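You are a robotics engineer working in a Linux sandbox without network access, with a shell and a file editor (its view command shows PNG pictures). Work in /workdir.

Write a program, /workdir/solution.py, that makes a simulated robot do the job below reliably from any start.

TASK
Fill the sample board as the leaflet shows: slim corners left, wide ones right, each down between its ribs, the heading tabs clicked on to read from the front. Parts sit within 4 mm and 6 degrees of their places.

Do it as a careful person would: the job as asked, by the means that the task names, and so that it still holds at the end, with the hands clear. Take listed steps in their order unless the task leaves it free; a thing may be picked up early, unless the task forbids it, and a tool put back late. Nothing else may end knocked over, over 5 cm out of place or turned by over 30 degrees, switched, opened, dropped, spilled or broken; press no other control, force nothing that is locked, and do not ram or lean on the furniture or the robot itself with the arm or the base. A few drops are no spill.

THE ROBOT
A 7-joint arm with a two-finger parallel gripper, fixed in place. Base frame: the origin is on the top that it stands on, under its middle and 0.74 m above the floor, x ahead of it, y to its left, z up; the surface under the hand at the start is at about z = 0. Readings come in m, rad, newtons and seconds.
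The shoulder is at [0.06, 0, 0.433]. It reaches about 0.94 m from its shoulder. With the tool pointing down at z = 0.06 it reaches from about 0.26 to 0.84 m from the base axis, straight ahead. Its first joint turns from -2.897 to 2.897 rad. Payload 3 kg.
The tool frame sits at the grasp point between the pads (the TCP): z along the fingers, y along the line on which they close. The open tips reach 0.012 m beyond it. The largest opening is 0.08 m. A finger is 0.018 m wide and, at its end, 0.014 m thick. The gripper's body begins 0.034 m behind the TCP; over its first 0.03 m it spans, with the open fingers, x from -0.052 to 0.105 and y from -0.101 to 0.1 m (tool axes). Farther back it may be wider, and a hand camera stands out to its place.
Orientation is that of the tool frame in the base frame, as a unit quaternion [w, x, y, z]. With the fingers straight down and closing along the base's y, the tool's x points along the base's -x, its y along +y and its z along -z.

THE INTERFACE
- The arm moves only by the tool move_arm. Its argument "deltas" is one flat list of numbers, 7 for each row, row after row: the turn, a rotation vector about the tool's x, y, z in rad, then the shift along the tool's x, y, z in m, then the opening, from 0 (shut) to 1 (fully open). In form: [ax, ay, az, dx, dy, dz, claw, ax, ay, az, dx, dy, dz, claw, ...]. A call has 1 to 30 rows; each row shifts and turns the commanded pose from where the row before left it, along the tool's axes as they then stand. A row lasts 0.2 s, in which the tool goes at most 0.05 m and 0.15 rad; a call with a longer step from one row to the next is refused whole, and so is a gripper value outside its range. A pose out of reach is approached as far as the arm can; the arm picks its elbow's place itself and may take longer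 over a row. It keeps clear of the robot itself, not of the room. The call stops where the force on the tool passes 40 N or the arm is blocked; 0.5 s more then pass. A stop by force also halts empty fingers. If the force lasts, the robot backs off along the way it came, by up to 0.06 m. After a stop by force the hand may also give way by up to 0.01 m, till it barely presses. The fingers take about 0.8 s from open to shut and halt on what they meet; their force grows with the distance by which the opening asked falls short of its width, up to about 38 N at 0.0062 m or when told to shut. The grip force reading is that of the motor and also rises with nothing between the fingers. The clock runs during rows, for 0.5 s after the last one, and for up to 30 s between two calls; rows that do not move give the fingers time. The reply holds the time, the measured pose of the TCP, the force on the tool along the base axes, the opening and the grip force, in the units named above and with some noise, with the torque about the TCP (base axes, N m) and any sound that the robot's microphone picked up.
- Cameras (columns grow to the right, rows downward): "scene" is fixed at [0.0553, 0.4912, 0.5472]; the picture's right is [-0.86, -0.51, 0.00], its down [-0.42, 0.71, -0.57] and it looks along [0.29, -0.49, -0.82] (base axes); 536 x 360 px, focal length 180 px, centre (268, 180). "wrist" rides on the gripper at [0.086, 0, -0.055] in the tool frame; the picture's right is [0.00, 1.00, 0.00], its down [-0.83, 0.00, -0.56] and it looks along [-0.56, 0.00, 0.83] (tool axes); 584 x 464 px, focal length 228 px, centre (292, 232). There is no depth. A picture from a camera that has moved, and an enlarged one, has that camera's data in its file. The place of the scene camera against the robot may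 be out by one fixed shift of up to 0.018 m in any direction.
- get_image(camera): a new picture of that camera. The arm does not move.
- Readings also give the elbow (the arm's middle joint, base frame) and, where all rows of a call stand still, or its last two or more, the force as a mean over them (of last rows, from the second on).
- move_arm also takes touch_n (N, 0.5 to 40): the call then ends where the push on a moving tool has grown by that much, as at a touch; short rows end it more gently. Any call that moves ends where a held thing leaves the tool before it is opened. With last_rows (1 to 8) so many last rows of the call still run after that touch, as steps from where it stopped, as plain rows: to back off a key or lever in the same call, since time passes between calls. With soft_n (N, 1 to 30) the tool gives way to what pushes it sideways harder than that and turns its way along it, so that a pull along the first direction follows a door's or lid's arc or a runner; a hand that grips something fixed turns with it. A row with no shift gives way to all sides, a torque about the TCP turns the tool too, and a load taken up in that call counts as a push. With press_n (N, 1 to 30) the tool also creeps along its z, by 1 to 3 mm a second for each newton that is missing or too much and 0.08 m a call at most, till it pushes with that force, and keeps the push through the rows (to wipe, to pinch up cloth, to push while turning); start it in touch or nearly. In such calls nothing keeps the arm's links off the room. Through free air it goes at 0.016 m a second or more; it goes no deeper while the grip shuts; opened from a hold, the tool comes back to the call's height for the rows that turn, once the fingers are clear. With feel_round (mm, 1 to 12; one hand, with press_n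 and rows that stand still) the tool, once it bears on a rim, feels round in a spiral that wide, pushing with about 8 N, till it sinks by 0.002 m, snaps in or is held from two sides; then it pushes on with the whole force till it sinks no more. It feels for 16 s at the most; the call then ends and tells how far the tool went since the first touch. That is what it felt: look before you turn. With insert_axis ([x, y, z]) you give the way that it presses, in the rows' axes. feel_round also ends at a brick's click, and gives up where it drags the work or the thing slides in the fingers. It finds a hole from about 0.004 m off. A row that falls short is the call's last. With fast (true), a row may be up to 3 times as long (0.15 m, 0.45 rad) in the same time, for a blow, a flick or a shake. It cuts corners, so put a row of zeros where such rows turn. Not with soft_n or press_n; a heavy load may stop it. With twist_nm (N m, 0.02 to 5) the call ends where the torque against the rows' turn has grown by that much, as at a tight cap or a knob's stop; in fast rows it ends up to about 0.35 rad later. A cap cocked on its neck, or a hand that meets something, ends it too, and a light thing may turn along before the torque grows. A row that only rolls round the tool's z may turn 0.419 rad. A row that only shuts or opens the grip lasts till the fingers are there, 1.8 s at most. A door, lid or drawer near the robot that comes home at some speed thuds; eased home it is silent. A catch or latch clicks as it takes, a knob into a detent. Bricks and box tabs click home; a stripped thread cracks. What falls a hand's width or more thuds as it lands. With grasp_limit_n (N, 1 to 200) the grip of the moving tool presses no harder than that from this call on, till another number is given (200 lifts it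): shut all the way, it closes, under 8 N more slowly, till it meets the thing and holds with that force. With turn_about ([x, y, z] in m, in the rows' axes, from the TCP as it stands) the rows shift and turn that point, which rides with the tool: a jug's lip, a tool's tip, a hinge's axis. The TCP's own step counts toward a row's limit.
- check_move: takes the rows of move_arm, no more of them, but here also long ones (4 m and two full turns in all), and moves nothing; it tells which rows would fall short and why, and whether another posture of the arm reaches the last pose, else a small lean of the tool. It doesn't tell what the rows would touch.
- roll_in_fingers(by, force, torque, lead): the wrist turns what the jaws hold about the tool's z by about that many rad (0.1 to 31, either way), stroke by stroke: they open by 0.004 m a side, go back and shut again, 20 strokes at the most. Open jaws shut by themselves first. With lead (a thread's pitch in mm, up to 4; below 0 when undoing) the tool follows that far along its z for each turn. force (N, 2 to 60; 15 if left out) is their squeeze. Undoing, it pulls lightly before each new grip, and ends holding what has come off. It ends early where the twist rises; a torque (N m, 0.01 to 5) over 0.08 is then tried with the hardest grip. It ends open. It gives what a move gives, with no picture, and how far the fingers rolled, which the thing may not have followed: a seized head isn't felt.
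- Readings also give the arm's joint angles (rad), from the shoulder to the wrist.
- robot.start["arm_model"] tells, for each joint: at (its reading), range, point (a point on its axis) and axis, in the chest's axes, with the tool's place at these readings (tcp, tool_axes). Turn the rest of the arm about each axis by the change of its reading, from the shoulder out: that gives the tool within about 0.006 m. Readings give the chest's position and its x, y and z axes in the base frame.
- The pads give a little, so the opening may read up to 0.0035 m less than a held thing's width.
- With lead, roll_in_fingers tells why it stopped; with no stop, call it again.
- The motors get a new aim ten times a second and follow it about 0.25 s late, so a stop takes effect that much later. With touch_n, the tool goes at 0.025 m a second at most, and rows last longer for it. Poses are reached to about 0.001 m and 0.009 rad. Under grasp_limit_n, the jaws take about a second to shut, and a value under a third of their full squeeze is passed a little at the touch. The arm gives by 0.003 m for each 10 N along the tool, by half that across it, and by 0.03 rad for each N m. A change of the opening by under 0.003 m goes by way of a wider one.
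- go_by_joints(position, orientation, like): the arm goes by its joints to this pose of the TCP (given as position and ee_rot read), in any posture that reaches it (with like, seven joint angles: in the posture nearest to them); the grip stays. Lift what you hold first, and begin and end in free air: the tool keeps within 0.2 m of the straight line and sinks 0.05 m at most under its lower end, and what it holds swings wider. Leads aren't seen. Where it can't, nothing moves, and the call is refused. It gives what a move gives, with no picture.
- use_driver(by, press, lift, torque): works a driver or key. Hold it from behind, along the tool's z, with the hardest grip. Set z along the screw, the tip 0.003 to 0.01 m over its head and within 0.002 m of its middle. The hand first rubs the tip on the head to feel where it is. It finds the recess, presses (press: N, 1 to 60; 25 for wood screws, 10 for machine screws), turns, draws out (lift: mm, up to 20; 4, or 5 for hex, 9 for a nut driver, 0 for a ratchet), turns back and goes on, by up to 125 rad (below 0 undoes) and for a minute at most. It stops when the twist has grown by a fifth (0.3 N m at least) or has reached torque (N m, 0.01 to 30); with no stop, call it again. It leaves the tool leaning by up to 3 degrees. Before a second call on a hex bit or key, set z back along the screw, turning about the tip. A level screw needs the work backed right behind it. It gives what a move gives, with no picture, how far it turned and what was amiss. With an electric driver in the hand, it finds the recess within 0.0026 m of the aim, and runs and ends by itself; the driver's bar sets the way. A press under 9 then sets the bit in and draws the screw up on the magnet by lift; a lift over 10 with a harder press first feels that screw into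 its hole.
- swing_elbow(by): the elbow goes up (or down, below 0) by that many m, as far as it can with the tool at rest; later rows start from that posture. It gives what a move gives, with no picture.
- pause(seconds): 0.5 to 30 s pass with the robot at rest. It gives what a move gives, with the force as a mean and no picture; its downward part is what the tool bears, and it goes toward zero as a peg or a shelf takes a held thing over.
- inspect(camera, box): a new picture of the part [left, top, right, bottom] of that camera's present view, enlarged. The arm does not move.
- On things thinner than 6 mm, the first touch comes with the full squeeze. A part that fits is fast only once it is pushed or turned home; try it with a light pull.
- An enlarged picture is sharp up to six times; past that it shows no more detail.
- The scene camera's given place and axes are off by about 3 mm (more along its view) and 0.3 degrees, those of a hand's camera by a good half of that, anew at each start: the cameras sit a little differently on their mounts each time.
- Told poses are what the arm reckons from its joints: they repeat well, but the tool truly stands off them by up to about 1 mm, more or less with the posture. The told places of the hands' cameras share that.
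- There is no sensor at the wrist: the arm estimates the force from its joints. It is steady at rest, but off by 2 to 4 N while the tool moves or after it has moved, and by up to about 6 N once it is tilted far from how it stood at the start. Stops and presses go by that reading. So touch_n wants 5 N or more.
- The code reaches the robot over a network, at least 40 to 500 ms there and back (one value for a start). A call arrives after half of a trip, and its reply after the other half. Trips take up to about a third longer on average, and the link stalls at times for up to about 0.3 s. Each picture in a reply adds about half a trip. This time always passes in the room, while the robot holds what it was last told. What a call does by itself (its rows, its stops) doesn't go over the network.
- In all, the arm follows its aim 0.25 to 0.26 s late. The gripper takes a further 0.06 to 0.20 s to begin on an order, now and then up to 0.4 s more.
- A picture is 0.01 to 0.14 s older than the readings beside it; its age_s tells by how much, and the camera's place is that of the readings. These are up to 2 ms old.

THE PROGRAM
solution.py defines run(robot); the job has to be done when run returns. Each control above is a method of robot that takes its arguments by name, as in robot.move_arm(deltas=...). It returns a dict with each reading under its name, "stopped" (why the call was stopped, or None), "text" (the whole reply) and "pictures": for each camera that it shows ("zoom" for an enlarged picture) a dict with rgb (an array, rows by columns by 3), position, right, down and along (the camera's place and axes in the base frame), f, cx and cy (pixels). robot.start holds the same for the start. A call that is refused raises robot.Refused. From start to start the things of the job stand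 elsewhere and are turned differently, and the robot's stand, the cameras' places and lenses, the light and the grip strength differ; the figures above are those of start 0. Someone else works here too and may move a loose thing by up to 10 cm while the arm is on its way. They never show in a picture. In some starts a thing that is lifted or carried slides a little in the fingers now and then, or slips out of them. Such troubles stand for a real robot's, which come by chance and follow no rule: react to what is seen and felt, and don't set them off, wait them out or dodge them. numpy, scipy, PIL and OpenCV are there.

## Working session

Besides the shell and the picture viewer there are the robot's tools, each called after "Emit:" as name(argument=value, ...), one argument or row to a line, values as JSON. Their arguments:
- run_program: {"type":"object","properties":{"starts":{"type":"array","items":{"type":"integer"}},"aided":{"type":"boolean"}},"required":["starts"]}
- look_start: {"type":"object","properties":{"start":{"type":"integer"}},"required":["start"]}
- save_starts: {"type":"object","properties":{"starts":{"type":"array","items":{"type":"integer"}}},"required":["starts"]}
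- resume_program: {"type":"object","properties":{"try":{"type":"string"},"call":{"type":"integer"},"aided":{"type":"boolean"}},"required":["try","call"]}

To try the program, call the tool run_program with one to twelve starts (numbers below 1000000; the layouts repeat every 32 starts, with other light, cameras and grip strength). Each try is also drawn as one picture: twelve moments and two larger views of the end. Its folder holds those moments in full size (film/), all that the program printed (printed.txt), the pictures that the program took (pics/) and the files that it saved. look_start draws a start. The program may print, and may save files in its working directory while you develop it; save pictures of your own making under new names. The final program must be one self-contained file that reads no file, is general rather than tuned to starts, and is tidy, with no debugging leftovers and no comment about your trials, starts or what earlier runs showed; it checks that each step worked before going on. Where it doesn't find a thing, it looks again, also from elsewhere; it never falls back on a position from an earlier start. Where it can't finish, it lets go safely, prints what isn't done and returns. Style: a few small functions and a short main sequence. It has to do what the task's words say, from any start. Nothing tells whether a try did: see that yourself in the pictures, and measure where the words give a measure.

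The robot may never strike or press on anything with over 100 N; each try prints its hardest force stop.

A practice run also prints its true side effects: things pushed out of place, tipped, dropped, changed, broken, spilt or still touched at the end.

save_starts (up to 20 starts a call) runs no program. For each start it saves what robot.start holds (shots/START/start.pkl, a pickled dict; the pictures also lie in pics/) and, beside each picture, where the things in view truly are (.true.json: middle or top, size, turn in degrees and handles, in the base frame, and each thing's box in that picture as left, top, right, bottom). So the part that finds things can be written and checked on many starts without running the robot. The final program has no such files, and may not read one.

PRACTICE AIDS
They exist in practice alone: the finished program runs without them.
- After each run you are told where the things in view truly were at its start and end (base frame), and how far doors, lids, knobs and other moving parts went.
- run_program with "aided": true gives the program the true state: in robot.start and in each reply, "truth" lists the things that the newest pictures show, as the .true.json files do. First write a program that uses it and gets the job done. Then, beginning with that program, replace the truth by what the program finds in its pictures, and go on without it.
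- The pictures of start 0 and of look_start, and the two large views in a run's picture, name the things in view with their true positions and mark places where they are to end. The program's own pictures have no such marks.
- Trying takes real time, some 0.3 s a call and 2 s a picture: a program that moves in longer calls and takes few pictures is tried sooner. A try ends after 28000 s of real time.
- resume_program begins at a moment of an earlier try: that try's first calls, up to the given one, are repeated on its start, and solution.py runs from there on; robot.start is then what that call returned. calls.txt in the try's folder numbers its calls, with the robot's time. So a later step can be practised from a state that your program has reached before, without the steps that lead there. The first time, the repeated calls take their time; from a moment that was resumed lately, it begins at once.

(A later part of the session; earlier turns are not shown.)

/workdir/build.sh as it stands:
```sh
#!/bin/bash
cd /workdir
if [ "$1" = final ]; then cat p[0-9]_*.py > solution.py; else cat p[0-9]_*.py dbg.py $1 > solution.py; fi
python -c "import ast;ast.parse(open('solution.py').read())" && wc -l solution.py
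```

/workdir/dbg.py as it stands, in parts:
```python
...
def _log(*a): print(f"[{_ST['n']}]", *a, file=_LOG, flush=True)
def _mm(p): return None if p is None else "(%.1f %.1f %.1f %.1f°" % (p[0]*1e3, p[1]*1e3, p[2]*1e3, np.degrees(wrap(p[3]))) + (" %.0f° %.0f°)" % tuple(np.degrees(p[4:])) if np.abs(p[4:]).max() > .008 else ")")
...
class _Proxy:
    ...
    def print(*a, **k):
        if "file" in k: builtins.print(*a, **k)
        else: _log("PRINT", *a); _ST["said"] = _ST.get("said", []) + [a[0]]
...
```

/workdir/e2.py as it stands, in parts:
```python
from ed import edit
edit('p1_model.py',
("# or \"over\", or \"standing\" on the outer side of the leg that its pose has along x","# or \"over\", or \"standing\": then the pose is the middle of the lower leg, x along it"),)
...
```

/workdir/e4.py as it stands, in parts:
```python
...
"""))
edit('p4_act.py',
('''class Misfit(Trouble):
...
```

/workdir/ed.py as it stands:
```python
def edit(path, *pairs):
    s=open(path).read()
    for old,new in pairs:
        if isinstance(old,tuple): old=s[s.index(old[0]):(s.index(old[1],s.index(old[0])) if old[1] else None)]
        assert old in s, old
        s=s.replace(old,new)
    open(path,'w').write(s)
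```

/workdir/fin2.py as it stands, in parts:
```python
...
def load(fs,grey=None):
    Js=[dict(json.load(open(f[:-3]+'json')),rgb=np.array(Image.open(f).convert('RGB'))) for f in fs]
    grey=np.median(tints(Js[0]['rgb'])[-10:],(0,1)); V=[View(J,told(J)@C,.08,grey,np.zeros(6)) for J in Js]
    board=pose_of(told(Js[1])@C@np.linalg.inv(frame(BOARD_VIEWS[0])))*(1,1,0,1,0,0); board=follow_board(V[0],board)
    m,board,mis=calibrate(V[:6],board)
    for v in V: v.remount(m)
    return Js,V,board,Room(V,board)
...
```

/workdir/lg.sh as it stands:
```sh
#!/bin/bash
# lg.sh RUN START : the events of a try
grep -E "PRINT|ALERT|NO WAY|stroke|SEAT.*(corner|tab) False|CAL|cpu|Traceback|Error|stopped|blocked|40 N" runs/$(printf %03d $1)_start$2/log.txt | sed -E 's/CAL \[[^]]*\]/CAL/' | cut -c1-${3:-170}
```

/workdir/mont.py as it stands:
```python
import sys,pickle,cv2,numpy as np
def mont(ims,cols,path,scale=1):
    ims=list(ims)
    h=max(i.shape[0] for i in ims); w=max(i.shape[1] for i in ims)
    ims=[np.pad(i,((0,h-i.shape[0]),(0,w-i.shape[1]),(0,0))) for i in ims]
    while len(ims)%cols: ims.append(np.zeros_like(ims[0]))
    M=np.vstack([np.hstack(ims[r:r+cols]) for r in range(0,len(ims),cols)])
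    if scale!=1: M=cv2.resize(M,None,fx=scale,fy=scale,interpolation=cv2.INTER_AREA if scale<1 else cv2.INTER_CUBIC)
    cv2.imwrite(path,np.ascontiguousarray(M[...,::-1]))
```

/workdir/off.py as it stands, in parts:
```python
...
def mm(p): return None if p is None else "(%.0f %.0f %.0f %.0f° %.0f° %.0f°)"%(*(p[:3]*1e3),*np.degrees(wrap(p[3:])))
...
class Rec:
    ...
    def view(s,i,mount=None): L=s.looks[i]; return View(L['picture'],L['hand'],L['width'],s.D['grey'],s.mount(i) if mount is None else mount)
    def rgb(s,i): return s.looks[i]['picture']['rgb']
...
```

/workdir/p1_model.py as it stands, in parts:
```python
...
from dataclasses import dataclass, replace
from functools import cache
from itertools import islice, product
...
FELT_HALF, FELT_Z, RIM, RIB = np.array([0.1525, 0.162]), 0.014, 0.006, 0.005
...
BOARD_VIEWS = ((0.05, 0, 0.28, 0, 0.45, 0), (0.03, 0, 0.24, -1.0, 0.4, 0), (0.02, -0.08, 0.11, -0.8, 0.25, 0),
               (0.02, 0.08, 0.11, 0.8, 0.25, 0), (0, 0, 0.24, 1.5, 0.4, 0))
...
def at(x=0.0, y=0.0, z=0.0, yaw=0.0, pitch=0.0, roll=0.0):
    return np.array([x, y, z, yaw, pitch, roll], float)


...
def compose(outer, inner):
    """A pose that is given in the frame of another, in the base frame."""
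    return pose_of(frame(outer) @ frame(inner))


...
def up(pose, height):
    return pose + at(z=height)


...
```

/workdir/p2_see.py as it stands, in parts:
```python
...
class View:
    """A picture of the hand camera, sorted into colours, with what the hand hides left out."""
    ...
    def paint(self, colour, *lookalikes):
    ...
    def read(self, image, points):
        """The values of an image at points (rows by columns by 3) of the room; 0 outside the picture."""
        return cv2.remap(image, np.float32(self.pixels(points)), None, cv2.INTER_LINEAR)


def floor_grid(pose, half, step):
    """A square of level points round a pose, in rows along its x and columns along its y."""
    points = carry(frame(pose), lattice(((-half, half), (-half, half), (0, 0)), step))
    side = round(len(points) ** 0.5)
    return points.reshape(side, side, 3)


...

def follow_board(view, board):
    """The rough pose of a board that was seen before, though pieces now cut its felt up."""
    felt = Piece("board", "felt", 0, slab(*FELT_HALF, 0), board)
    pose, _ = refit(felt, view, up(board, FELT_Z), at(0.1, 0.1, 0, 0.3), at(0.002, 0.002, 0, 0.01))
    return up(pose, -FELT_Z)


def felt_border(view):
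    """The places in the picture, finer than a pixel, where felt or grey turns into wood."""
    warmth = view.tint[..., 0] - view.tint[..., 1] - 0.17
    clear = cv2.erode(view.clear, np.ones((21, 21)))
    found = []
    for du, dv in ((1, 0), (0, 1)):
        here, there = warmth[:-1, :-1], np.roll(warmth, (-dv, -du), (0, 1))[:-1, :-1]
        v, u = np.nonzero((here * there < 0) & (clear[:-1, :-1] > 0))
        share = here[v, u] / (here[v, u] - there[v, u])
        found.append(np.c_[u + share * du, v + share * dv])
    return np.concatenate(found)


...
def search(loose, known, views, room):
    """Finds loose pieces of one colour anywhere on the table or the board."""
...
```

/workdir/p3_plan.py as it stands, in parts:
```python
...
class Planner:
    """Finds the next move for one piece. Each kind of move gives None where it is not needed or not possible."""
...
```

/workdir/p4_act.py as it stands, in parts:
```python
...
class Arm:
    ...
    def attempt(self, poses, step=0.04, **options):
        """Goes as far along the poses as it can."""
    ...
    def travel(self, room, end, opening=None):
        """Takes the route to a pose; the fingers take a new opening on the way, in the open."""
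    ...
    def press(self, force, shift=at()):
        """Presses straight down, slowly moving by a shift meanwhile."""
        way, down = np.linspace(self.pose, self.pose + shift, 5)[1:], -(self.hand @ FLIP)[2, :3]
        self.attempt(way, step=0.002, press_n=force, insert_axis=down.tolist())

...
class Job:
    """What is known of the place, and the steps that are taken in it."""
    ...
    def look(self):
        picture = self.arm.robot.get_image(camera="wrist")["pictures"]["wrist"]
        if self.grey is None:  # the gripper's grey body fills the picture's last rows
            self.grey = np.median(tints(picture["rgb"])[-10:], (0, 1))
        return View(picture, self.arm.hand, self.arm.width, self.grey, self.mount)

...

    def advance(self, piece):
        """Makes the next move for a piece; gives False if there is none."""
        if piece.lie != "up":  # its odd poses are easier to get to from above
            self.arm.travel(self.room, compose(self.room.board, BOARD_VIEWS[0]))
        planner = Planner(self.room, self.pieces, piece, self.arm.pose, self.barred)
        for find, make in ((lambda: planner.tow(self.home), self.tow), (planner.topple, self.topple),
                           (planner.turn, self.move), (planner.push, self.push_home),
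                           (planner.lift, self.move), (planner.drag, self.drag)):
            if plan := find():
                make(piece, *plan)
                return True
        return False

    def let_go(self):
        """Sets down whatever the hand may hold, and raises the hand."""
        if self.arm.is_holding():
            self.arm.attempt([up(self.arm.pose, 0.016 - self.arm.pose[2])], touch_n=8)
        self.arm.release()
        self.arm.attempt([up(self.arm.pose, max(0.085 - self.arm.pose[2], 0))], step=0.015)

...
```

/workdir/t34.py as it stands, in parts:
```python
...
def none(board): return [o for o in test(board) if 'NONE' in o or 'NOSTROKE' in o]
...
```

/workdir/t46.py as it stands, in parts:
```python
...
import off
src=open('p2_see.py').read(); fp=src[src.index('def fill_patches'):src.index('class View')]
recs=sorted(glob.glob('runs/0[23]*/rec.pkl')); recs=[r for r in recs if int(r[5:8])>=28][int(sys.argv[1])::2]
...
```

View /workdir/v/a.png

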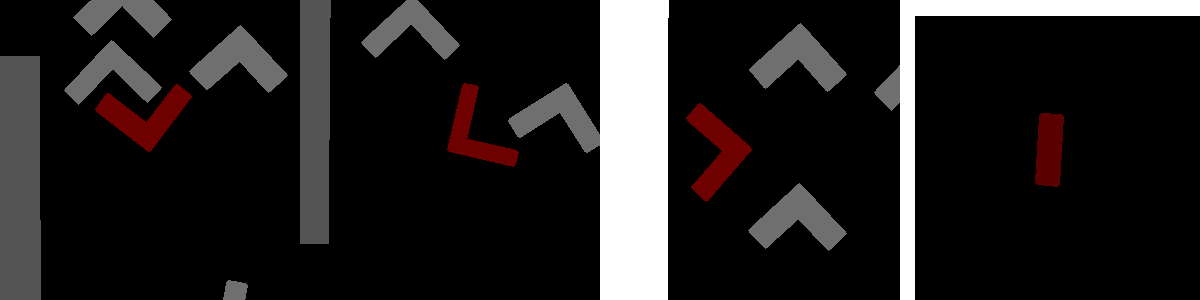

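```bash
cd /workdir && cat > /tmp/e.py <<'E'
from ed import edit
edit('p4_act.py',(('''    def advance(self, piece):''','''    def let_go'''),'''    def advance(self, piece):
        """Makes the next move for a piece, if need be by way of a pose above the board; False if there is none."""
        here, above = self.arm.pose, [compose(self.room.board, pose) for pose in BOARD_VIEWS[:2]]
        for start in [here] * (piece.lie == "up") + above:
            planner = Planner(self.room, self.pieces, piece, start, self.barred)
            for find, make in ((partial(planner.tow, self.home), self.tow), (planner.topple, self.topple),
                               (planner.turn, self.move), (planner.push, self.push_home),
                               (planner.lift, self.move), (planner.drag, self.drag)):
                if plan := find():
                    if start is not here:
                        self.arm.travel(self.room, start)
                    make(piece, *plan)
                    return True
        return False

'''))
edit('p1_model.py',('from functools import cache','from functools import cache, partial'))
E
python - <<'E'
import sys; sys.path.insert(0,'/workdir'); exec(open('/tmp/e.py').read())
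E
cat > t63.py <<'E'
from off import *
# cache the first view of every survey with its calibrated board
out=[]
for f in sorted(glob.glob('runs/0[23]*/rec.pkl')):
    run,s=f.split('/')[1].split('_start')
    if int(run)<28: continue
    try: R=Rec(int(run),int(s))
    except Exception: continue
    for k,S in enumerate(R.surveys):
        if k in (0,len(R.surveys)//2,len(R.surveys)-1):
            L=R.looks.get(S['pic']-9)
            if L and abs(L['hand'][2,3]-.34)<.005: out.append((f'{run}_{s}_{k}',{a:L[a] for a in ('picture','hand','width')},R.D['grey'],S['mount'],S['board'],sum(S.get('seated',[0]))))
print(len(out)); pickle.dump(out,open('/tmp/first.pkl','wb'))
E
python t63.py; cat > t64.py <<'E'
from off import *
rng=np.random.default_rng(0); bad=0; E=[]; t0=time.time()
for name,L,grey,mount,board,n in pickle.load(open('/tmp/first.pkl','rb')):
    v=View(L['picture'],L['hand'],L['width'],grey,mount)
    for r in (.004,.004,.07):
        e=follow_board(v,board+rng.uniform(-1,1,6)*at(r,r,0,2*r))-board; E.append(e)
        if np.linalg.norm(e[:2])>.008 or abs(e[3])>.04: print(name,n,r,mm(e),end=' | '); bad+=1
print('\nbad',bad,len(E),np.abs(E).max(0),np.abs(E).mean(0),time.time()-t0)
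E
python t64.py
```

```text
86
028_1_3 18 0.07 (-2 98 0 -1° 0° 0°) | 028_22_4 18 0.004 (-26 4 0 0° 0° 0°) | 028_22_4 18 0.004 (8 97 0 -0° 0° 0°) | 028_3_4 18 0.004 (77 62 0 0° 0° 0°) | 029_2_3 18 0.004 (41 0 0 -0° 0° 0°) | 029_2_3 18 0.07 (-26 5 0 0° 0° 0°) | 029_6_2 18 0.004 (6 102 0 -0° 0° 0°) | 029_6_2 18 0.004 (6 102 0 -0° 0° 0°) | 030_40_2 18 0.004 (-26 3 0 -0° 0° 0°) | 030_41_4 18 0.07 (-27 2 0 -0° 0° 0°) | 030_43_2 18 0.004 (41 -1 0 0° 0° 0°) | 031_47_3 18 0.07 (5 98 0 -0° 0° 0°) | 031_49_3 18 0.07 (-27 3 0 0° 0° 0°) | 031_50_1 18 0.004 (-0 101 0 -0° 0° 0°) | 031_50_1 18 0.004 (-0 101 0 -0° 0° 0°) | 032_57_1 18 0.004 (9 101 0 -0° 0° 0°) | 032_57_1 18 0.004 (9 100 0 -1° 0° 0°) | 032_62_2 14 0.07 (1 103 0 -0° 0° 0°) | 032_62_4 18 0.004 (3 104 0 -0° 0° 0°) | 033_56_3 18 0.004 (-27 2 0 -0° 0° 0°) | 033_65_7 18 0.07 (1 99 0 -1° 0° 0°) | 033_74_7 18 0.004 (-26 1 0 -0° 0° 0°) | 033_74_7 18 0.004 (-6 107 0 -1° 0° 0°) | 033_85_2 17 0.004 (9 106 0 -0° 0° 0°) | 033_85_3 18 0.004 (-25 5 0 -0° 0° 0°) | 033_85_3 18 0.004 (10 106 0 -1° 0° 0°) | 033_85_3 18 0.07 (-25 5 0 -0° 0° 0°) | 034_85_2 16 0.07 (-25 5 0 -0° 0° 0°) | 034_85_3 16 0.004 (9 100 0 -1° 0° 0°) | 034_85_3 16 0.07 (-26 5 0 0° 0° 0°) | 
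bad 30 258 [0.07682613 0.10659473 0.         0.0230817  0.         0.        ] [0.00356649 0.00844945 0.         0.0024361  0.         0.        ] 92.72299265861511
```

```bash
cd /workdir && cat > /tmp/e.py <<'E'
from ed import edit
edit('p2_see.py',(('''def follow_board(view, board):''','''def felt_border'''),'''def follow_board(view, board):
    """The rough pose of a board that was seen before and now holds pieces: where most felt and least wood is."""
    votes, found = (view.paint("felt") - view.paint("table")) * view.clear, []
    for turn in np.arange(-0.3, 0.3, 0.015):
        grid = floor_grid(board + at(z=FELT_Z, yaw=turn), 0.3, 0.002)
        sums = cv2.boxFilter(view.read(votes, grid), -1, np.int32(2 * FELT_HALF[::-1] / 0.002) | 1)
        sums[np.linalg.norm(grid[..., :2] - board[:2], axis=-1) > 0.12] = -1
        found.append((sums.max(), at(*grid.reshape(-1, 3)[sums.argmax(), :2], yaw=board[3] + turn)))
    return max(found, key=lambda pair: pair[0])[1]


'''))
E
python - <<'E'
import sys; sys.path.insert(0,'/workdir'); exec(open('/tmp/e.py').read())
E
python t64.py
```

```text
bad 0 258 [0.00271515 0.00176336 0.         0.01084353 0.         0.        ] [0.00057218 0.00054516 0.         0.00438868 0.         0.        ] 78.62572312355042
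```

```bash
cd /workdir && sed -i 's/board=follow_board(V\[0\],board)/board=follow_board(V[0],board)/' fin2.py && python fin2.py 35 301 413 && ./build.sh && cat e.sh
```

```text
301 leaflet 1 mm, board 1 mm, tabs 0.5mm/-0.6° 0.0mm/-0.3° 1.8mm/1.7° | The board is filled. 
413 leaflet 1 mm, board 0 mm, tabs 1.3mm/0.6° 1.5mm/0.3° 2.3mm/-0.6° | The board is filled. 
1361 solution.py
#!/bin/bash
r=$1; shift
for s in "$@"; do echo "== $s"; ./lg.sh $r $s 400 | grep -vE "CAL|changed by as much|filled" | sed -E 's/ F \[.* t[0-9]+ / /; s/([0-9])\.[0-9]([ °,)]|\])/\1\2/g; s/ \(the readings.*//; s/; the commanded.*//' | cut -c1-150| head -24; done
```

Emit:
run_program(
  starts=[200,45,51,52],
  aided=true,
)

```text
start 200: the program ran to its end; ended at 827 s after 639 calls; force stops 0; side effects: none; picture: runs/036_start200/film.png
truly, at the start (base frame, m): sample board middle [0.354, 0.296, 0.011], turned -91.0 degrees; slim black corner sample middle [0.296, 0.012, 0.009], turned -87.0 degrees; slim white corner sample middle [0.373, 0.536, 0.009], turned -92.0 degrees; slim gold corner sample middle [0.332, -0.122, 0.009], turned -79.0 degrees; slim brown corner sample middle [0.199, 0.675, 0.009], turned -60.0 degrees; slim red corner sample middle [0.441, 0.536, 0.009], turned -89.0 degrees; medium black corner sample middle [0.194, -0.001, 0.009], turned -121.0 degrees; medium white corner sample middle [0.187, 0.544, 0.009], turned -60.0 degrees; medium gold corner sample middle [0.441, 0.657, 0.009], turned -90.0 degrees; medium brown corner sample middle [0.441, 0.034, 0.009], turned -89.0 degrees; medium red corner sample middle [0.371, 0.037, 0.009], turned -94.0 degrees; wide black corner sample middle [0.441, -0.106, 0.009], turned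 -88.0 degrees; wide white corner sample middle [0.369, 0.658, 0.009], turned -92.0 degrees; wide gold corner sample middle [0.509, 0.033, 0.009], turned -87.0 degrees; wide brown corner sample middle [0.53, 0.69, 0.009], turned -107.0 degrees; wide red corner sample middle [0.509, 0.534, 0.009], turned -89.0 degrees
truly, at the end (base frame, m): sample board middle [0.354, 0.294, 0.011], turned -92.0 degrees; slim black corner sample middle [0.444, 0.4, 0.023], turned -91.0 degrees; slim white corner sample middle [0.393, 0.401, 0.023], turned -92.0 degrees; slim gold corner sample middle [0.343, 0.402, 0.023], turned -92.0 degrees; slim brown corner sample middle [0.292, 0.403, 0.023], turned -92.0 degrees; slim red corner sample middle [0.241, 0.405, 0.023], turned -92.0 degrees; medium black corner sample middle [0.439, 0.291, 0.023], turned -91.0 degrees; medium white corner sample middle [0.389, 0.293, 0.023], turned -92.0 degrees; medium gold corner sample middle [0.337, 0.294, 0.023], turned -92.0 degrees; medium brown corner sample middle [0.287, 0.296, 0.023], turned -92.0 degrees; medium red corner sample middle [0.235, 0.297, 0.023], turned -92.0 degrees; wide black corner sample middle [0.434, 0.183, 0.023], turned -92.0 degrees; wide white corner sample middle [0.383, 0.184, 0.023], turned -92.0 degrees; wide gold corner sample middle [0.332, 0.186, 0.023], turned -92.0 degrees; wide brown corner sample middle [0.282, 0.188, 0.023], turned -92.0 degrees; wide red corner sample middle [0.231, 0.19, 0.023], turned -92.0 degrees
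2 prints; last: The board is filled.

start 45: the program ran to its end; ended at 1246 s after 752 calls; force stops 1, the hardest at 40 N; side effects: none; picture: runs/036_start45/film.png
truly, at the start (base frame, m): sample board middle [0.303, 0.243, 0.011], turned -91.0 degrees; slim black corner sample middle [0.223, -0.014, 0.009], turned -95.0 degrees; slim white corner sample middle [0.372, 0.486, 0.009], turned -92.0 degrees; slim gold corner sample middle [0.335, -0.16, 0.009], turned -111.0 degrees; slim brown corner sample middle [0.278, 0.607, 0.009], turned -66.0 degrees; slim red corner sample middle [0.442, 0.483, 0.009], turned -87.0 degrees; medium black corner sample middle [0.228, -0.148, 0.009], turned -81.0 degrees; medium white corner sample middle [0.279, 0.483, 0.009], turned -98.0 degrees; medium gold corner sample middle [0.441, 0.607, 0.009], turned -90.0 degrees; medium brown corner sample middle [0.441, -0.016, 0.009], turned -89.0 degrees; medium red corner sample middle [0.371, -0.013, 0.009], turned -94.0 degrees; wide black corner sample middle [0.443, -0.174, 0.009], turned -88.0 degrees; wide white corner sample middle [0.369, 0.608, 0.009], turned -92.0 degrees; wide gold corner sample middle [0.509, -0.017, 0.009], turned -87.0 degrees; wide brown corner sample middle [0.532, 0.652, 0.009], turned -108.0 degrees; wide red corner sample middle [0.522, 0.497, 0.009], turned -91.0 degrees
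truly, at the end (base frame, m): sample board middle [0.303, 0.242, 0.011], turned -91.0 degrees; slim black corner sample middle [0.391, 0.347, 0.023], turned -91.0 degrees; slim white corner sample middle [0.34, 0.349, 0.023], turned -91.0 degrees; slim gold corner sample middle [0.289, 0.349, 0.023], turned -91.0 degrees; slim brown corner sample middle [0.239, 0.351, 0.023], turned -91.0 degrees; slim red corner sample middle [0.188, 0.352, 0.023], turned -91.0 degrees; medium black corner sample middle [0.388, 0.24, 0.023], turned -92.0 degrees; medium white corner sample middle [0.337, 0.241, 0.023], turned -91.0 degrees; medium gold corner sample middle [0.286, 0.242, 0.023], turned -91.0 degrees; medium brown corner sample middle [0.235, 0.243, 0.023], turned -91.0 degrees; medium red corner sample middle [0.185, 0.244, 0.023], turned -91.0 degrees; wide black corner sample middle [0.384, 0.132, 0.023], turned -92.0 degrees; wide white corner sample middle [0.333, 0.133, 0.023], turned -92.0 degrees; wide gold corner sample middle [0.282, 0.133, 0.023], turned -91.0 degrees; wide brown corner sample middle [0.231, 0.135, 0.023], turned -91.0 degrees; wide red corner sample middle [0.185, 0.13, 0.026], turned -95.0 degrees
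1 prints; last: Not done: wide red corner

start 51: the program ran to its end; ended at 1005 s after 709 calls; force stops 1, the hardest at 40 N; side effects: none; picture: runs/036_start51/film.png
truly, at the start (base frame, m): sample board middle [0.309, 0.238, 0.011], turned -87.0 degrees; slim black corner sample middle [0.211, -0.03, 0.009], turned -60.0 degrees; slim white corner sample middle [0.356, 0.485, 0.009], turned -96.0 degrees; slim gold corner sample middle [0.333, -0.166, 0.009], turned -80.0 degrees; slim brown corner sample middle [0.229, 0.624, 0.009], turned -75.0 degrees; slim red corner sample middle [0.443, 0.483, 0.009], turned -87.0 degrees; medium white corner sample middle [0.234, 0.484, 0.009], turned -76.0 degrees; medium gold corner sample middle [0.441, 0.607, 0.009], turned -90.0 degrees; medium brown corner sample middle [0.441, -0.016, 0.009], turned -89.0 degrees; medium red corner sample middle [0.371, -0.013, 0.009], turned -94.0 degrees; wide black corner sample middle [0.447, -0.151, 0.009], turned -86.0 degrees; wide white corner sample middle [0.369, 0.608, 0.009], turned -92.0 degrees; wide gold corner sample middle [0.51, -0.026, 0.009], turned -86.0 degrees; wide brown corner sample middle [0.522, 0.639, 0.009], turned -82.0 degrees; wide red corner sample middle [0.509, 0.484, 0.009], turned -89.0 degrees; green heading tab middle [0.518, -0.138, 0.007], turned -105.0 degrees
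truly, at the end (base frame, m): sample board middle [0.309, 0.237, 0.011], turned -87.0 degrees; slim black corner sample middle [0.389, 0.35, 0.023], turned -87.0 degrees; slim white corner sample middle [0.339, 0.348, 0.023], turned -87.0 degrees; slim gold corner sample middle [0.287, 0.345, 0.023], turned -86.0 degrees; slim brown corner sample middle [0.237, 0.342, 0.023], turned -86.0 degrees; slim red corner sample middle [0.186, 0.34, 0.023], turned -87.0 degrees; medium black corner sample middle [0.393, 0.242, 0.023], turned -86.0 degrees; medium white corner sample middle [0.342, 0.239, 0.023], turned -87.0 degrees; medium gold corner sample middle [0.292, 0.237, 0.023], turned -87.0 degrees; medium brown corner sample middle [0.241, 0.234, 0.023], turned -87.0 degrees; medium red corner sample middle [0.191, 0.231, 0.023], turned -87.0 degrees; wide black corner sample middle [0.398, 0.134, 0.023], turned -86.0 degrees; wide white corner sample middle [0.347, 0.132, 0.023], turned -86.0 degrees; wide gold corner sample middle [0.296, 0.129, 0.023], turned -87.0 degrees; wide brown corner sample middle [0.245, 0.126, 0.023], turned -86.0 degrees; wide red corner sample middle [0.195, 0.123, 0.023], turned -87.0 degrees
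2 prints; last: The board is filled.

start 52: the program ran to its end; ended at 726 s after 541 calls; force stops 1, the hardest at 40 N; side effects: none; picture: runs/036_start52/film.png
truly, at the start (base frame, m): sample board middle [0.324, 0.137, 0.011], turned -89.0 degrees; slim black corner sample middle [0.269, -0.128, 0.009], turned -84.0 degrees; slim white corner sample middle [0.358, 0.376, 0.009], turned -98.0 degrees; slim gold corner sample middle [0.338, -0.277, 0.009], turned -90.0 degrees; slim brown corner sample middle [0.284, 0.536, 0.009], turned -103.0 degrees; slim red corner sample middle [0.443, 0.383, 0.009], turned -87.0 degrees; medium black corner sample middle [0.25, -0.271, 0.009], turned -79.0 degrees; medium white corner sample middle [0.228, 0.381, 0.009], turned -93.0 degrees; medium gold corner sample middle [0.452, 0.494, 0.009], turned -91.0 degrees; medium brown corner sample middle [0.441, -0.116, 0.009], turned -89.0 degrees; medium red corner sample middle [0.371, -0.113, 0.009], turned -94.0 degrees; wide black corner sample middle [0.446, -0.255, 0.009], turned -85.0 degrees; wide white corner sample middle [0.369, 0.508, 0.009], turned -92.0 degrees; wide gold corner sample middle [0.517, -0.14, 0.009], turned -93.0 degrees; wide brown corner sample middle [0.552, 0.51, 0.009], turned -125.0 degrees; wide red corner sample middle [0.509, 0.384, 0.009], turned -89.0 degrees
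truly, at the end (base frame, m): sample board middle [0.324, 0.136, 0.011], turned -89.0 degrees; slim black corner sample middle [0.408, 0.245, 0.023], turned -89.0 degrees; slim white corner sample middle [0.358, 0.244, 0.023], turned -90.0 degrees; slim gold corner sample middle [0.307, 0.243, 0.023], turned -89.0 degrees; slim brown corner sample middle [0.256, 0.243, 0.023], turned -89.0 degrees; slim red corner sample middle [0.206, 0.242, 0.023], turned -89.0 degrees; medium black corner sample middle [0.409, 0.138, 0.023], turned -89.0 degrees; medium white corner sample middle [0.358, 0.136, 0.023], turned -90.0 degrees; medium gold corner sample middle [0.307, 0.135, 0.023], turned -89.0 degrees; medium brown corner sample middle [0.257, 0.135, 0.023], turned -89.0 degrees; medium red corner sample middle [0.206, 0.134, 0.023], turned -89.0 degrees; wide black corner sample middle [0.409, 0.03, 0.023], turned -90.0 degrees; wide white corner sample middle [0.359, 0.028, 0.023], turned -90.0 degrees; wide gold corner sample middle [0.307, 0.027, 0.023], turned -89.0 degrees; wide brown corner sample middle [0.257, 0.026, 0.023], turned -89.0 degrees; wide red corner sample middle [0.205, 0.026, 0.023], turned -88.0 degrees
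1 prints; last: The board is filled.
```

```bash
cd /workdir && cat lg.sh sl.sh; grep -n "wide red" runs/036_start45/log.txt | cut -c1-260 | head -40
```

```text
#!/bin/bash
# lg.sh RUN START : the events of a try
grep -E "PRINT|ALERT|NO WAY|stroke|SEAT.*(corner|tab) False|CAL|cpu|Traceback|Error|stopped|blocked|40 N" runs/$(printf %03d $1)_start$2/log.txt | sed -E 's/CAL \[[^]]*\]/CAL/' | cut -c1-${3:-170}
#!/bin/bash
# sl.sh RUN START FROM TO : part of a log
awk -v a=$3 -v b=$4 '{n=substr($1,2)+0; if(n>=a&&n<=b)print}' runs/$(printf %03d $1)_start$2/log.txt | sed -E "s/\{'position.*\]\} /{} /; s/ +/ /g" | cut -c1-${5:-200}
38:[45] FOUND slim red:(470.9 484.8 0.0 138.4°); slim brown:(303.7 617.6 0.0 159.9°); slim gold:(361.2 -171.1 0.0 114.0°); slim white:(400.5 484.5 0.0 133.2°); slim black:(251.3 -17.5 0.0 129.8°); medium red:(400.8 -15.4 0.0 131.5°); medium brown:(470.0 -15.2 
304:[289] CHOOSE wide red corner up at (553.4 496.0 0.0 133.5°) grasp (33.0 2.2 20.1 -90.0° 17° 0°) w 0.066 to (246.1 134.6 19.0 134.0°)
312:[297] refit wide red corner pic 43 score 0.97 moved (0.0 -0.3 0.0 0.0°) err (0.3 -0.7 0.0 -0.5°) true-goal None
324:[309] held  wide red corner pic 44 score 0.97 moved (0.2 0.0 0.0 0.0°) err (-0.3 -0.6 1.5 -0.1° -1° -0°) true-goal (34.0 0.2 28.0 -0.0° 1° 0°)
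329:[314] refit wide red corner pic 45 score 0.97 moved (0.0 -1.0 0.0 0.0°) err (1.0 -0.8 -0.0 0.0°) true-goal (33.0 -0.8 5.0 -0.0°)
330:[314] CHOOSE stroke wide red corner at (246.1 133.6 19.0 134.0°) (230.6 133.9 50.9 -1.0° 32° 0°) (196.6 135.5 45.9 -1.0° 32° 0°) 0.0
377:[360] SEAT wide red corner False (1.1 -6.0 4.9 -0.2°) False
418:[408] FOUND slim red:=; slim brown:=; slim gold:=; slim white:=; slim black:=; medium red:=; medium brown:=; medium gold:=; medium white:=; medium black:=; wide red:(216.7 127.0 17.5 129.5°); wide brown:(560.8 639.9 0.0 117.7°); wide gold:(542.3 -15.7 0.0 
419:[408] CHOOSE wide red corner up at (216.7 127.0 17.5 129.5°) NO WAY
420:[408] CHOOSE wide red corner up at (216.7 127.0 17.5 129.5°) NO WAY
421:[408] CHOOSE wide red corner up at (216.7 127.0 17.5 129.5°) NO WAY
686:[664] FOUND slim red:=; slim brown:=; slim gold:=; slim white:=; slim black:=; medium red:=; medium brown:=; medium gold:=; medium white:=; medium black:=; wide red:(216.1 126.3 18.0 129.2°); wide brown:=; wide gold:=; wide white:=; wide black:=; slim tab:
687:[664] CHOOSE wide red corner up at (216.1 126.3 18.0 129.2°) NO WAY
688:[664] CHOOSE wide red corner up at (216.1 126.3 18.0 129.2°) NO WAY
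689:[664] CHOOSE wide red corner up at (216.1 126.3 18.0 129.2°) NO WAY
726:[708] FOUND slim red:=; slim brown:=; slim gold:=; slim white:=; slim black:=; medium red:=; medium brown:=; medium gold:=; medium white:=; medium black:=; wide red:(216.2 126.1 17.8 128.9°); wide brown:=; wide gold:=; wide white:=; wide black:=; slim tab:
727:[708] CHOOSE wide red corner up at (216.2 126.1 17.8 128.9°) NO WAY
728:[708] CHOOSE wide red corner up at (216.2 126.1 17.8 128.9°) NO WAY
729:[708] CHOOSE wide red corner up at (216.2 126.1 17.8 128.9°) NO WAY
767:[752] FOUND slim red:=; slim brown:=; slim gold:=; slim white:=; slim black:=; medium red:=; medium brown:=; medium gold:=; medium white:=; medium black:=; wide red:(216.3 126.6 18.3 129.2°); wide brown:=; wide gold:=; wide white:=; wide black:=; slim tab:
768:[752] PRINT Not done: wide red corner
```

```bash
cd /workdir && ./e.sh 36 200 51 52
```

```text
== 200
[264]   go_by_joints 0  [452, 513, 76] w0 the held thing left the tool stopped: the held thing left the tool
[264] PRINT Trying again: the held thing left the tool.
[639] cpu 70.18113915299999 MB 332
== 51
[51] PRINT Trying again: the slim red corner is not where it was.
[364] CHOOSE stroke wide red corner at (251 127 19 138°) (232 126 50 3° 17° 0°) (205 123 45 3° 17° 0°) 0.0
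[440]   move_arm 1  [294, 145, 31] w74 stopped in row 1: the force on the tool passed its limit at 40 N
[558] CHOOSE wide tab up at (690 -16 0 -84°) NO WAY
[558] CHOOSE stroke wide tab at (690 -16 0 -84°) (675 -66 25 -16°) (595 -66 25 -16°) 0.08
[709] cpu 89.287846939 MB 340
== 52
[284] CHOOSE stroke wide red corner at (278 28 19 136°) (262 28 50 -28° 32° 0°) (222 26 45 -28° 32° 0°) 0.0
[296]   move_arm 24 {'press_n': 8} [250, 28, 51] w0 stopped in row 10: the force on the tool passed its limit at 40 N
[436] ALERT the wrist leant on something, up to 6 N
[437] ALERT the wrist leant on something, up to 6 N
[438] ALERT the wrist leant on something, up to 5 N
[439] ALERT the wrist leant on something, up to 5 N
[444] ALERT the wrist leant on something, up to 5 N
[541] cpu 55.269362247000004 MB 314
```

```bash
cd /workdir && ./sl.sh 36 45 314 363 170 | sed -E 's/ q4 .* t[0-9]+//' ; echo; ./sl.sh 36 52 284 302 190 | sed -E 's/ q4 .* t[0-9]+//'
```

```text
[314] refit wide red corner pic 45 score 0.97 moved (0.0 -1.0 0.0 0.0°) err (1.0 -0.8 -0.0 0.0°) true-goal (33.0 -0.8 5.0 -0.0°)
[314] CHOOSE stroke wide red corner at (246.1 133.6 19.0 134.0°) (230.6 133.9 50.9 -1.0° 32° 0°) (196.6 135.5 45.9 -1.0° 32° 0°) 0.0
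[315] go_by_joints 0 [265.1, 201.4, 70.7] w74.2 F [-2.0, 3.0, 1.0] 
[316] go_by_joints 0 [310.0, 244.3, 75.8] w74.2 F [-3.0, 1.0, -0.0] 
[317] move_arm 1 [310.0, 244.2, 75.9] w0.0 F [-3.0, 2.0, 1.0] 
[318] go_by_joints 0 [335.1, 216.1, 81.0] w0.0 F [-1.0, 2.0, 1.0] 
[319] go_by_joints 0 [282.8, 174.4, 80.8] w0.0 F [1.0, 2.0, 0.0] 
[320] go_by_joints 0 [230.0, 133.6, 81.2] w0.0 F [-2.0, 3.0, -0.0] 
[321] move_arm 1 [231.1, 134.3, 60.4] w0.0 F [-0.0, 4.0, 2.0] 
[322] move_arm 9 {'touch_n': 6} [230.7, 134.1, 51.2] w0.0 F [-2.0, 4.0, 0.0] stopped in row 7: the force on the tool changed by as much as was asked
[323] move_arm 4 {'press_n': 8} [232.1, 134.3, 50.9] w0.0 F [-1.0, 2.0, 7.0] 
[324] move_arm 20 {'press_n': 8} [196.9, 134.9, 50.7] w0.0 F [2.0, 3.0, 10.0] 
[325] move_arm 4 {'touch_n': 8} [196.3, 135.1, 51.1] w0.0 F [0.0, 2.0, 4.0] stopped in row 3: the force on the tool changed by as much as was asked 
[326] move_arm 4 {'press_n': 10} [197.0, 135.0, 50.7] w0.0 F [4.0, 1.0, 9.0] 
[327] move_arm 4 {'press_n': 10} [197.4, 134.9, 50.6] w0.0 F [0.0, 4.0, 10.0] 
[328] move_arm 4 {'press_n': 10} [197.2, 135.3, 50.6] w0.0 F [0.0, -0.0, 11.0] 
[329] move_arm 4 {'press_n': 10} [196.0, 136.2, 50.7] w0.0 F [3.0, 1.0, 13.0] 
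[330] move_arm 4 {'press_n': 10} [195.9, 135.3, 50.6] w0.0 F [1.0, 7.0, 11.0] 
[331] move_arm 4 {'press_n': 10} [195.0, 134.7, 50.7] w0.0 F [-1.0, 8.0, 11.0] 
[332] move_arm 4 {'press_n': 10} [195.4, 134.1, 50.9] w0.0 F [-4.0, 8.0, 10.0] 
[333] move_arm 4 {'press_n': 10} [196.7, 134.2, 50.7] w0.0 F [-4.0, 3.0, 9.0] 
[334] move_arm 4 {'press_n': 10} [196.8, 134.6, 50.5] w0.0 F [-2.0, -3.0, 8.0] 
[335] move_arm 4 {'press_n': 10} [197.2, 136.6, 51.5] w0.9 F [1.0, 3.0, 0.0] stopped in row 4: the force on the tool passed its limit at 40 N (the r
[336] move_arm 4 {'press_n': 10} [196.4, 136.1, 50.5] w0.0 F [-0.0, 1.0, 9.0] 
[337] move_arm 4 {'press_n': 10} [194.8, 136.2, 50.5] w0.0 F [3.0, 1.0, 8.0] 
[338] move_arm 4 {'press_n': 10} [194.7, 135.9, 50.5] w0.0 F [4.0, 3.0, 11.0] 
[339] move_arm 4 {'press_n': 10} [193.7, 134.4, 51.0] w0.0 F [3.0, 9.0, 12.0] 
[340] move_arm 4 {'press_n': 10} [193.3, 131.6, 50.7] w0.0 F [1.0, 6.0, 8.0] 
[341] move_arm 4 {'press_n': 10} [193.5, 131.1, 50.8] w0.0 F [-0.0, 5.0, 10.0] 
[342] move_arm 4 {'press_n': 10} [193.9, 130.3, 50.8] w0.0 F [-3.0, 8.0, 13.0] 
[343] move_arm 4 {'press_n': 10} [195.4, 129.9, 50.7] w0.0 F [-5.0, 4.0, 10.0] 
[344] move_arm 4 {'press_n': 10} [196.6, 130.5, 50.8] w0.0 F [-6.0, 1.0, 11.0] 
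[345] move_arm 4 {'press_n': 10} [198.4, 132.0, 50.8] w0.6 F [-5.0, -0.0, 10.0] 
[346] move_arm 4 {'press_n': 10} [198.7, 132.9, 50.6] w0.3 F [-0.0, -6.0, 11.0] 
[347] move_arm 4 {'press_n': 10} [199.1, 135.6, 50.7] w0.6 F [-1.0, -2.0, 8.0] 
[348] move_arm 4 {'press_n': 10} [197.9, 136.9, 50.4] w0.6 F [1.0, -2.0, 12.0] 
[349] move_arm 4 {'press_n': 10} [196.7, 137.3, 50.2] w0.3 F [3.0, -0.0, 12.0] 
[350] move_arm 4 {'press_n': 10} [195.2, 137.8, 50.4] w0.0 F [2.0, 2.0, 9.0] 
[351] move_arm 4 {'press_n': 10} [194.4, 137.3, 50.3] w0.0 F [2.0, 5.0, 8.0] 
[352] move_arm 4 {'press_n': 10} [193.6, 136.7, 50.6] w0.0 F [3.0, 7.0, 12.0] 
[353] move_arm 4 {'press_n': 10} [192.6, 134.9, 51.0] w0.0 F [2.0, 9.0, 10.0] 
[354] move_arm 4 {'press_n': 10} [192.6, 132.3, 51.0] w0.0 F [0.0, 7.0, 9.0] 
[355] move_arm 4 {'press_n': 10} [193.0, 130.1, 51.2] w0.0 F [-0.0, 6.0, 10.0] 
[356] move_arm 4 {'press_n': 10} [194.5, 128.9, 50.8] w0.0 F [-2.0, 7.0, 7.0] 
[357] move_arm 4 {'press_n': 10} [194.9, 128.3, 50.9] w0.0 F [-5.0, 5.0, 8.0] 
[358] move_arm 4 {'press_n': 10} [195.7, 128.0, 50.9] w0.0 F [-6.0, 3.0, 8.0] 
[359] move_arm 4 {'press_n': 10} [197.4, 128.8, 51.0] w0.0 F [-5.0, 0.0, 11.0] 
[360] move_arm 4 {'press_n': 10} [197.7, 129.5, 50.8] w0.3 F [-4.0, 0.0, 11.0] 
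[360] SEAT wide red corner False (1.1 -6.0 4.9 -0.2°) False
[361] move_arm 2 [198.3, 136.2, 73.6] w0.0 F [-2.0, 3.0, -0.0] 
[362] move_arm 1 [196.7, 136.2, 75.9] w0.0 F [-2.0, 3.0, -2.0] 
[363] go_by_joints 0 [233.9, 172.9, 76.5] w0.0 F [-0.0, 3.0, -1.0] 

[284] refit wide red corner pic 43 score 0.99 moved (-0.5 0.8 0.0 0.0°) err (1.2 -0.5 0.0 0.1°) true-goal (39.3 2.0 5.0 -0.1°)
[284] CHOOSE stroke wide red corner at (278.3 28.1 19.0 136.1°) (262.9 28.5 50.9 -28.9° 32° 0°) (222.5 26.9 45.9 -28.9° 32° 0°) 0.0
[285] go_by_joints 0 [306.2, 6.3, 68.8] w74.1 F [-1.0, -2.0, -2.0] 
[286] go_by_joints 0 [358.5, 8.4, 72.3] w74.1 F [-1.0, -1.0, -0.0] 
[287] go_by_joints 0 [409.9, 9.7, 75.6] w74.1 F [-2.0, -1.0, -0.0] 
[288] move_arm 1 [409.8, 9.4, 76.1] w0.0 F [-1.0, 0.0, 0.0] 
[289] go_by_joints 0 [406.7, 49.3, 81.1] w0.0 F [-0.0, -1.0, -0.0] 
[290] go_by_joints 0 [359.0, 42.3, 80.8] w0.0 F [2.0, -1.0, 1.0] 
[291] go_by_joints 0 [310.5, 34.9, 80.6] w0.0 F [1.0, 0.0, -0.0] 
[292] go_by_joints 0 [263.1, 28.8, 80.5] w0.0 F [2.0, -0.0, 0.0] 
[293] move_arm 1 [262.6, 28.0, 61.4] w0.0 F [1.0, -1.0, 1.0] 
[294] move_arm 10 {'touch_n': 6} [264.0, 28.2, 50.0] w0.0 F [1.0, -2.0, 3.0] stopped in row 9: the force on the tool changed by as much as was asked 
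[295] move_arm 4 {'press_n': 8} [265.1, 27.5, 49.2] w0.0 F [4.0, -2.0, 7.0] 
[296] move_arm 24 {'press_n': 8} [250.4, 28.3, 51.2] w0.0 F [-0.0, 0.0, 0.0] stopped in row 10: the force on the tool passed its limit at 40 N (the readings are from af
[297] move_arm 4 {'press_n': 8} [251.3, 28.2, 50.8] w0.2 F [-2.0, -0.0, 7.0] 
[298] move_arm 16 {'press_n': 8} [222.1, 27.2, 49.2] w0.0 F [2.0, -0.0, 1.0] 
[299] move_arm 3 {'touch_n': 8} [223.7, 26.4, 45.9] w0.0 F [0.0, 0.0, 2.0] stopped in row 3: the force on the tool changed by as much as was asked 
[299] SEAT wide red corner True (1.2 -0.5 -0.0 0.2°) False
[300] move_arm 3 [221.7, 27.5, 76.2] w0.0 F [0.0, -1.0, -2.0] 
[300] CHOOSE wide brown corner up at (578.7 491.3 0.0 100.6°) grasp (33.0 9.2 20.1 -90.0° 17° 0°) w 0.066 to goal
[301] go_by_joints 0 [282.8, 37.6, 76.5] w0.0 F [-2.0, 0.0, -1.0] 
[302] go_by_joints 0 [344.6, 48.2, 76.1] w0.0 F [-1.0, 1.0, 0.0] 
```

```bash
cd /workdir && cat > t65.py <<'E'
import glob,re
for f in sorted(glob.glob('runs/0[23]*/log.txt')):
    if int(f[5:8])<28: continue
    L=open(f).read().split('\n')
    for i,l in enumerate(L):
        if 'CHOOSE stroke' in l and 'NO WAY' not in l:
            m=re.search(r'stroke (.*) at \((\S+) (\S+) (\S+) (\S+).*?\) \((\S+) (\S+) (\S+) (\S+°) ?(\S*).*?\) \((\S+) (\S+)',l)
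            if float(m[4])<5: continue
            for j in range(i+1,len(L)):
                if 'SEAT' in L[j] or 'CHOOSE' in L[j] or 'PRINT' in L[j]: break
            seg=L[i:j]; n=sum("'press_n': 10" in s for s in seg); k=sum('40 N' in s for s in seg)
            print(f.split('/')[1][:3]+'_'+f.split('/')[1][9:],m[1].replace(' corner',''),'z',m[4],'d %.0f'%((float(m[6])-float(m[11]))),m[9],m[10].strip(')'),'spiral',n,'40N' if k else '',re.sub(r'.*(corner|tab) ','',L[j])[:32])
E
python t65.py
```

```text
028_1 wide red z 19.0 d 33 1.4° 32° spiral 12 40N True (-0.3 4.2 0.3 0.2°) False
028_15 wide red z 19.0 d 10 -0.4° 17° spiral 4  True (0.6 1.0 0.3 0.1°) False
028_16 wide red z 19.0 d 10 0.2° 17° spiral 0  
028_22 wide red z 18.3 d 8 -6.4° 32° spiral 15 40N True (-3.1 -1.3 -0.2 0.3°) False
028_22 wide brown z 19.0 d 8 -11.2° 17° spiral 1  True (1.7 0.8 0.2 0.0°) False
028_25 wide red z 19.0 d 27 41.7° 17° spiral 6 40N True (-0.0 -1.6 1.0 -0.4°) False
028_29 slim red z 19.0 d 18 -4.8° 17° spiral 15  True (-1.4 -1.1 1.3 -0.0°) False
028_29 medium red z 19.0 d 20 0.7° 17° spiral 32  True (1.1 -4.7 0.2 -0.1°) False
028_29 wide red z 19.0 d 9 -29.0° 32° spiral 0  True (-0.3 -0.0 0.3 0.0°) False
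028_3 medium white z 18.0 d 0 -49.6° 17° spiral 0  True (0.2 -1.0 1.0 0.1°) False
029_4 wide red z 19.0 d 19 7.8° 17° spiral 0  True (-0.1 -0.3 0.2 0.4°) False
030_41 wide red z 19.0 d 20 0.6° 32° spiral 5  True (-0.7 0.1 1.4 -0.3°) False
030_43 wide red z 19.0 d 19 -25.8° 32° spiral 0 40N True (0.1 -0.5 0.2 -0.0°) False
031_49 wide red z 19.0 d 20 -0.2° 32° spiral 0  True (0.3 0.3 0.1 -0.1°) False
031_56 wide red z 19.0 d 20 0.1° 32° spiral 0  True (-0.1 -0.3 0.1 0.3°) False
032_59 wide red z 19.0 d 35 -0.2° 32° spiral 0  True (-0.4 -0.7 0.2 -0.1°) False
032_62 wide red z 19.0 d 34 -1.8° 32° spiral 13 40N True (-1.6 1.3 0.2 -0.1°) False
033_56 wide red z 19.0 d 20 -0.3° 32° spiral 5  True (0.8 0.4 0.3 -0.0°) False
033_65 wide red z 19.0 d 28 1.3° 32° spiral 35  False (2.8 -2.9 4.6 -0.1°) False
033_65 wide red z 17.5 d 3 -0.4° 32° spiral 0  True (-0.1 0.5 0.1 0.1°) False
033_74 wide red z 19.0 d 34 4.3° 32° spiral 35  False (1.7 -4.0 3.1 -0.2°) False
033_74 wide red z 21.0 d 25 3.7° 32° spiral 0 40N True (0.1 0.6 -0.0 0.1°) False
033_85 wide gold z 9.8 d 4 -6.1° 17° spiral 0 40N True (1.6 0.4 -0.4 0.1°) False
036_45 wide red z 19.0 d 34 -1.0° 32° spiral 35 40N False (1.1 -6.0 4.9 -0.2°) False
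036_51 wide red z 19.0 d 27 3.5° 17° spiral 0  True (0.2 -0.7 0.2 -0.0°) False
036_52 wide red z 19.0 d 40 -28.9° 32° spiral 0 40N True (1.2 -0.5 -0.0 0.2°) False
```

```bash
cd /workdir && cat x_mixed.py; echo ------; cat x_tow.py | head -30; echo; sed -n '308,320p' runs/036_start45/calls.txt; ./sl.sh 36 45 305 314 150 | sed -E 's/ q4 .* t/ t/'; python - <<'E'
from off import *
R=Rec(36,45); print([t for t in R.looks[45]['truth'] if 'wide red' in t['name'] or 'board' in t['name']])
cv2.imwrite('v/a.png',cv2.resize(R.rgb(45),None,fx=2,fy=2,interpolation=cv2.INTER_CUBIC)[100:800,200:1100,::-1])
E
```

```text
def spot_board(view): return at(0.308, 0.287, 0, np.radians(-5))
_lp = list_pieces
def list_pieces():
    ps = _lp()
    for p in ps: p.seated = True
    return ps
------

def _run(robot):
    job = Job(robot); job.survey(); b = job.room.board
    home = at(.36, .236, 0, b[3])
    job.tow(*Planner(job.room, job.pieces, job.pieces[0], job.arm.pose, []).tow(home))
    job.survey(); _log("TOWED", _mm(job.room.board - b))

308 505.2 s go_by_joints
309 505.6 s get_image
310 507.7 s move_arm
311 509.4 s move_arm
312 510.8 s move_arm
313 512.2 s move_arm
314 512.6 s get_image
315 514.6 s go_by_joints
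316 516.1 s go_by_joints
317 517.8 s move_arm
318 519.4 s go_by_joints
319 520.8 s go_by_joints
320 522.2 s go_by_joints
[305] go_by_joints 0 [352.1, 306.5, 75.7] w65.3 F [-1.0, 2.0, 1.0] t501 
[306] go_by_joints 0 [311.4, 243.6, 75.6] w65.3 F [-2.0, 2.0, 2.0] t502 
[307] go_by_joints 0 [266.5, 199.7, 70.7] w65.3 F [-2.0, 2.0, 0.0] t504 
[308] go_by_joints 0 [221.2, 156.9, 63.8] w65.3 F [-1.0, 3.0, 2.0] t505 
[309] held wide red corner pic 44 score 0.97 moved (0.2 0.0 0.0 0.0°) err (-0.3 -0.6 1.5 -0.1° -1° -0°) true-goal (34.0 0.2 28.0 -0.0° 1° 0°)
[310] move_arm 1 {'touch_n': 8} [222.2, 156.4, 50.9] w65.3 F [-2.0, 3.0, 2.0] t508 
[311] move_arm 1 {'touch_n': 8} [220.5, 156.5, 40.1] w65.3 F [-3.0, 2.0, 3.0] tool changed by 
[312] move_arm 1 [220.9, 157.0, 39.7] w74.2 F [-0.0, -0.0, 3.0] t511 
[313] move_arm 2 [220.7, 157.0, 65.1] w74.2 F [-2.0, 3.0, 1.0] t512 
[314] refit wide red corner pic 45 score 0.97 moved (0.0 -1.0 0.0 0.0°) err (1.0 -0.8 -0.0 0.0°) true-goal (33.0 -0.8 5.0 -0.0°)
[314] CHOOSE stroke wide red corner at (246.1 133.6 19.0 134.0°) (230.6 133.9 50.9 -1.0° 32° 0°) (196.6 135.5 45.9 -1.0° 32° 0°) 0.0
[{'name': 'sample board', 'centre': [0.303, 0.243, 0.011], 'size': [0.336, 0.317, 0.022], 'yaw': -91.0, 'tilt': 0, 'foot_top_z': [0.0, 0.022]}, {'name': 'wide red corner sample', 'centre': [0.214, 0.135, 0.028], 'size': [0.093, 0.062, 0.017], 'yaw': -91.0, 'tilt': 0, 'foot_top_z': [0.019, 0.036]}]
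```

View /workdir/v/a.png

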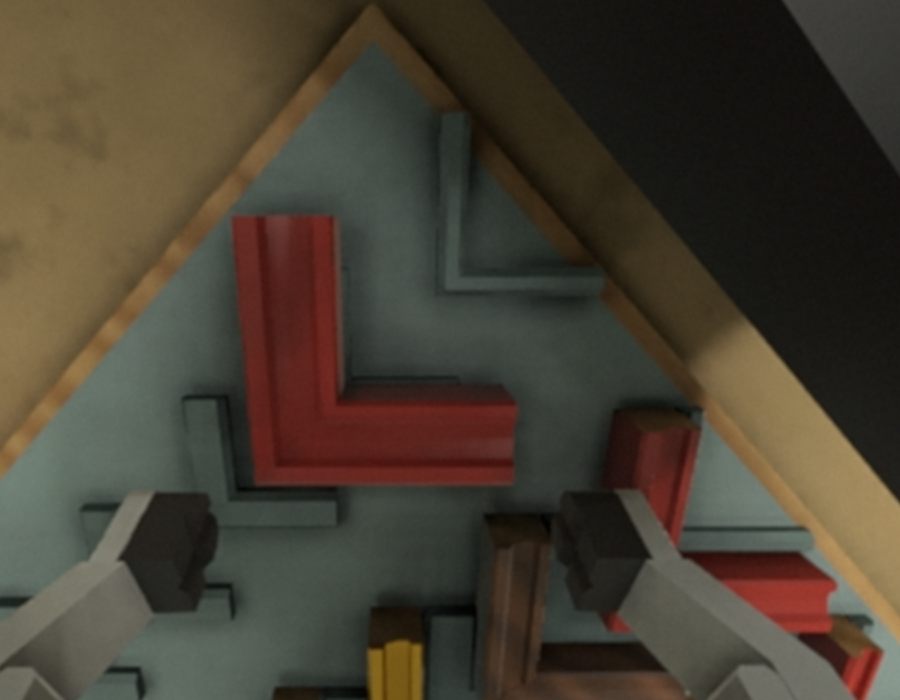

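```bash
cd /workdir && cat > x_push.py <<'E'

def _run(robot):
    job = Job(robot); arm = job.arm; p = job.pieces[10]; arm.opening = .074
    first, last = at(.2306, .1339, .0509, -.0175, .55), at(.1966, .1355, .0459, -.0175, .55)
    def peek(tag):
        job.look(); t = [t for t in _ST["truth"] if "wide red" in t["name"]]
        _log("PEEK", tag, _mm(arm.pose), t and (t[0]["centre"], t[0]["yaw"], t[0]["tilt"], t[0]["foot_top_z"]))
    arm.travel(None, up(first, 0.03), 0)
    arm.attempt([up(first, 0.01)]); peek("over")
    arm.attempt([up(first, -0.008)], step=0.002, touch_n=6); peek("touch")
    arm.press(8); peek("pressed")
    for k in (12, 12, 5, 3, 2, 2, 2, 2, 2, 2):
        arm.press(8, at(-k / 1000, k / 1000 * .03)); peek(k)
E
./build.sh x_push.py
```

```text
1374 solution.py
```

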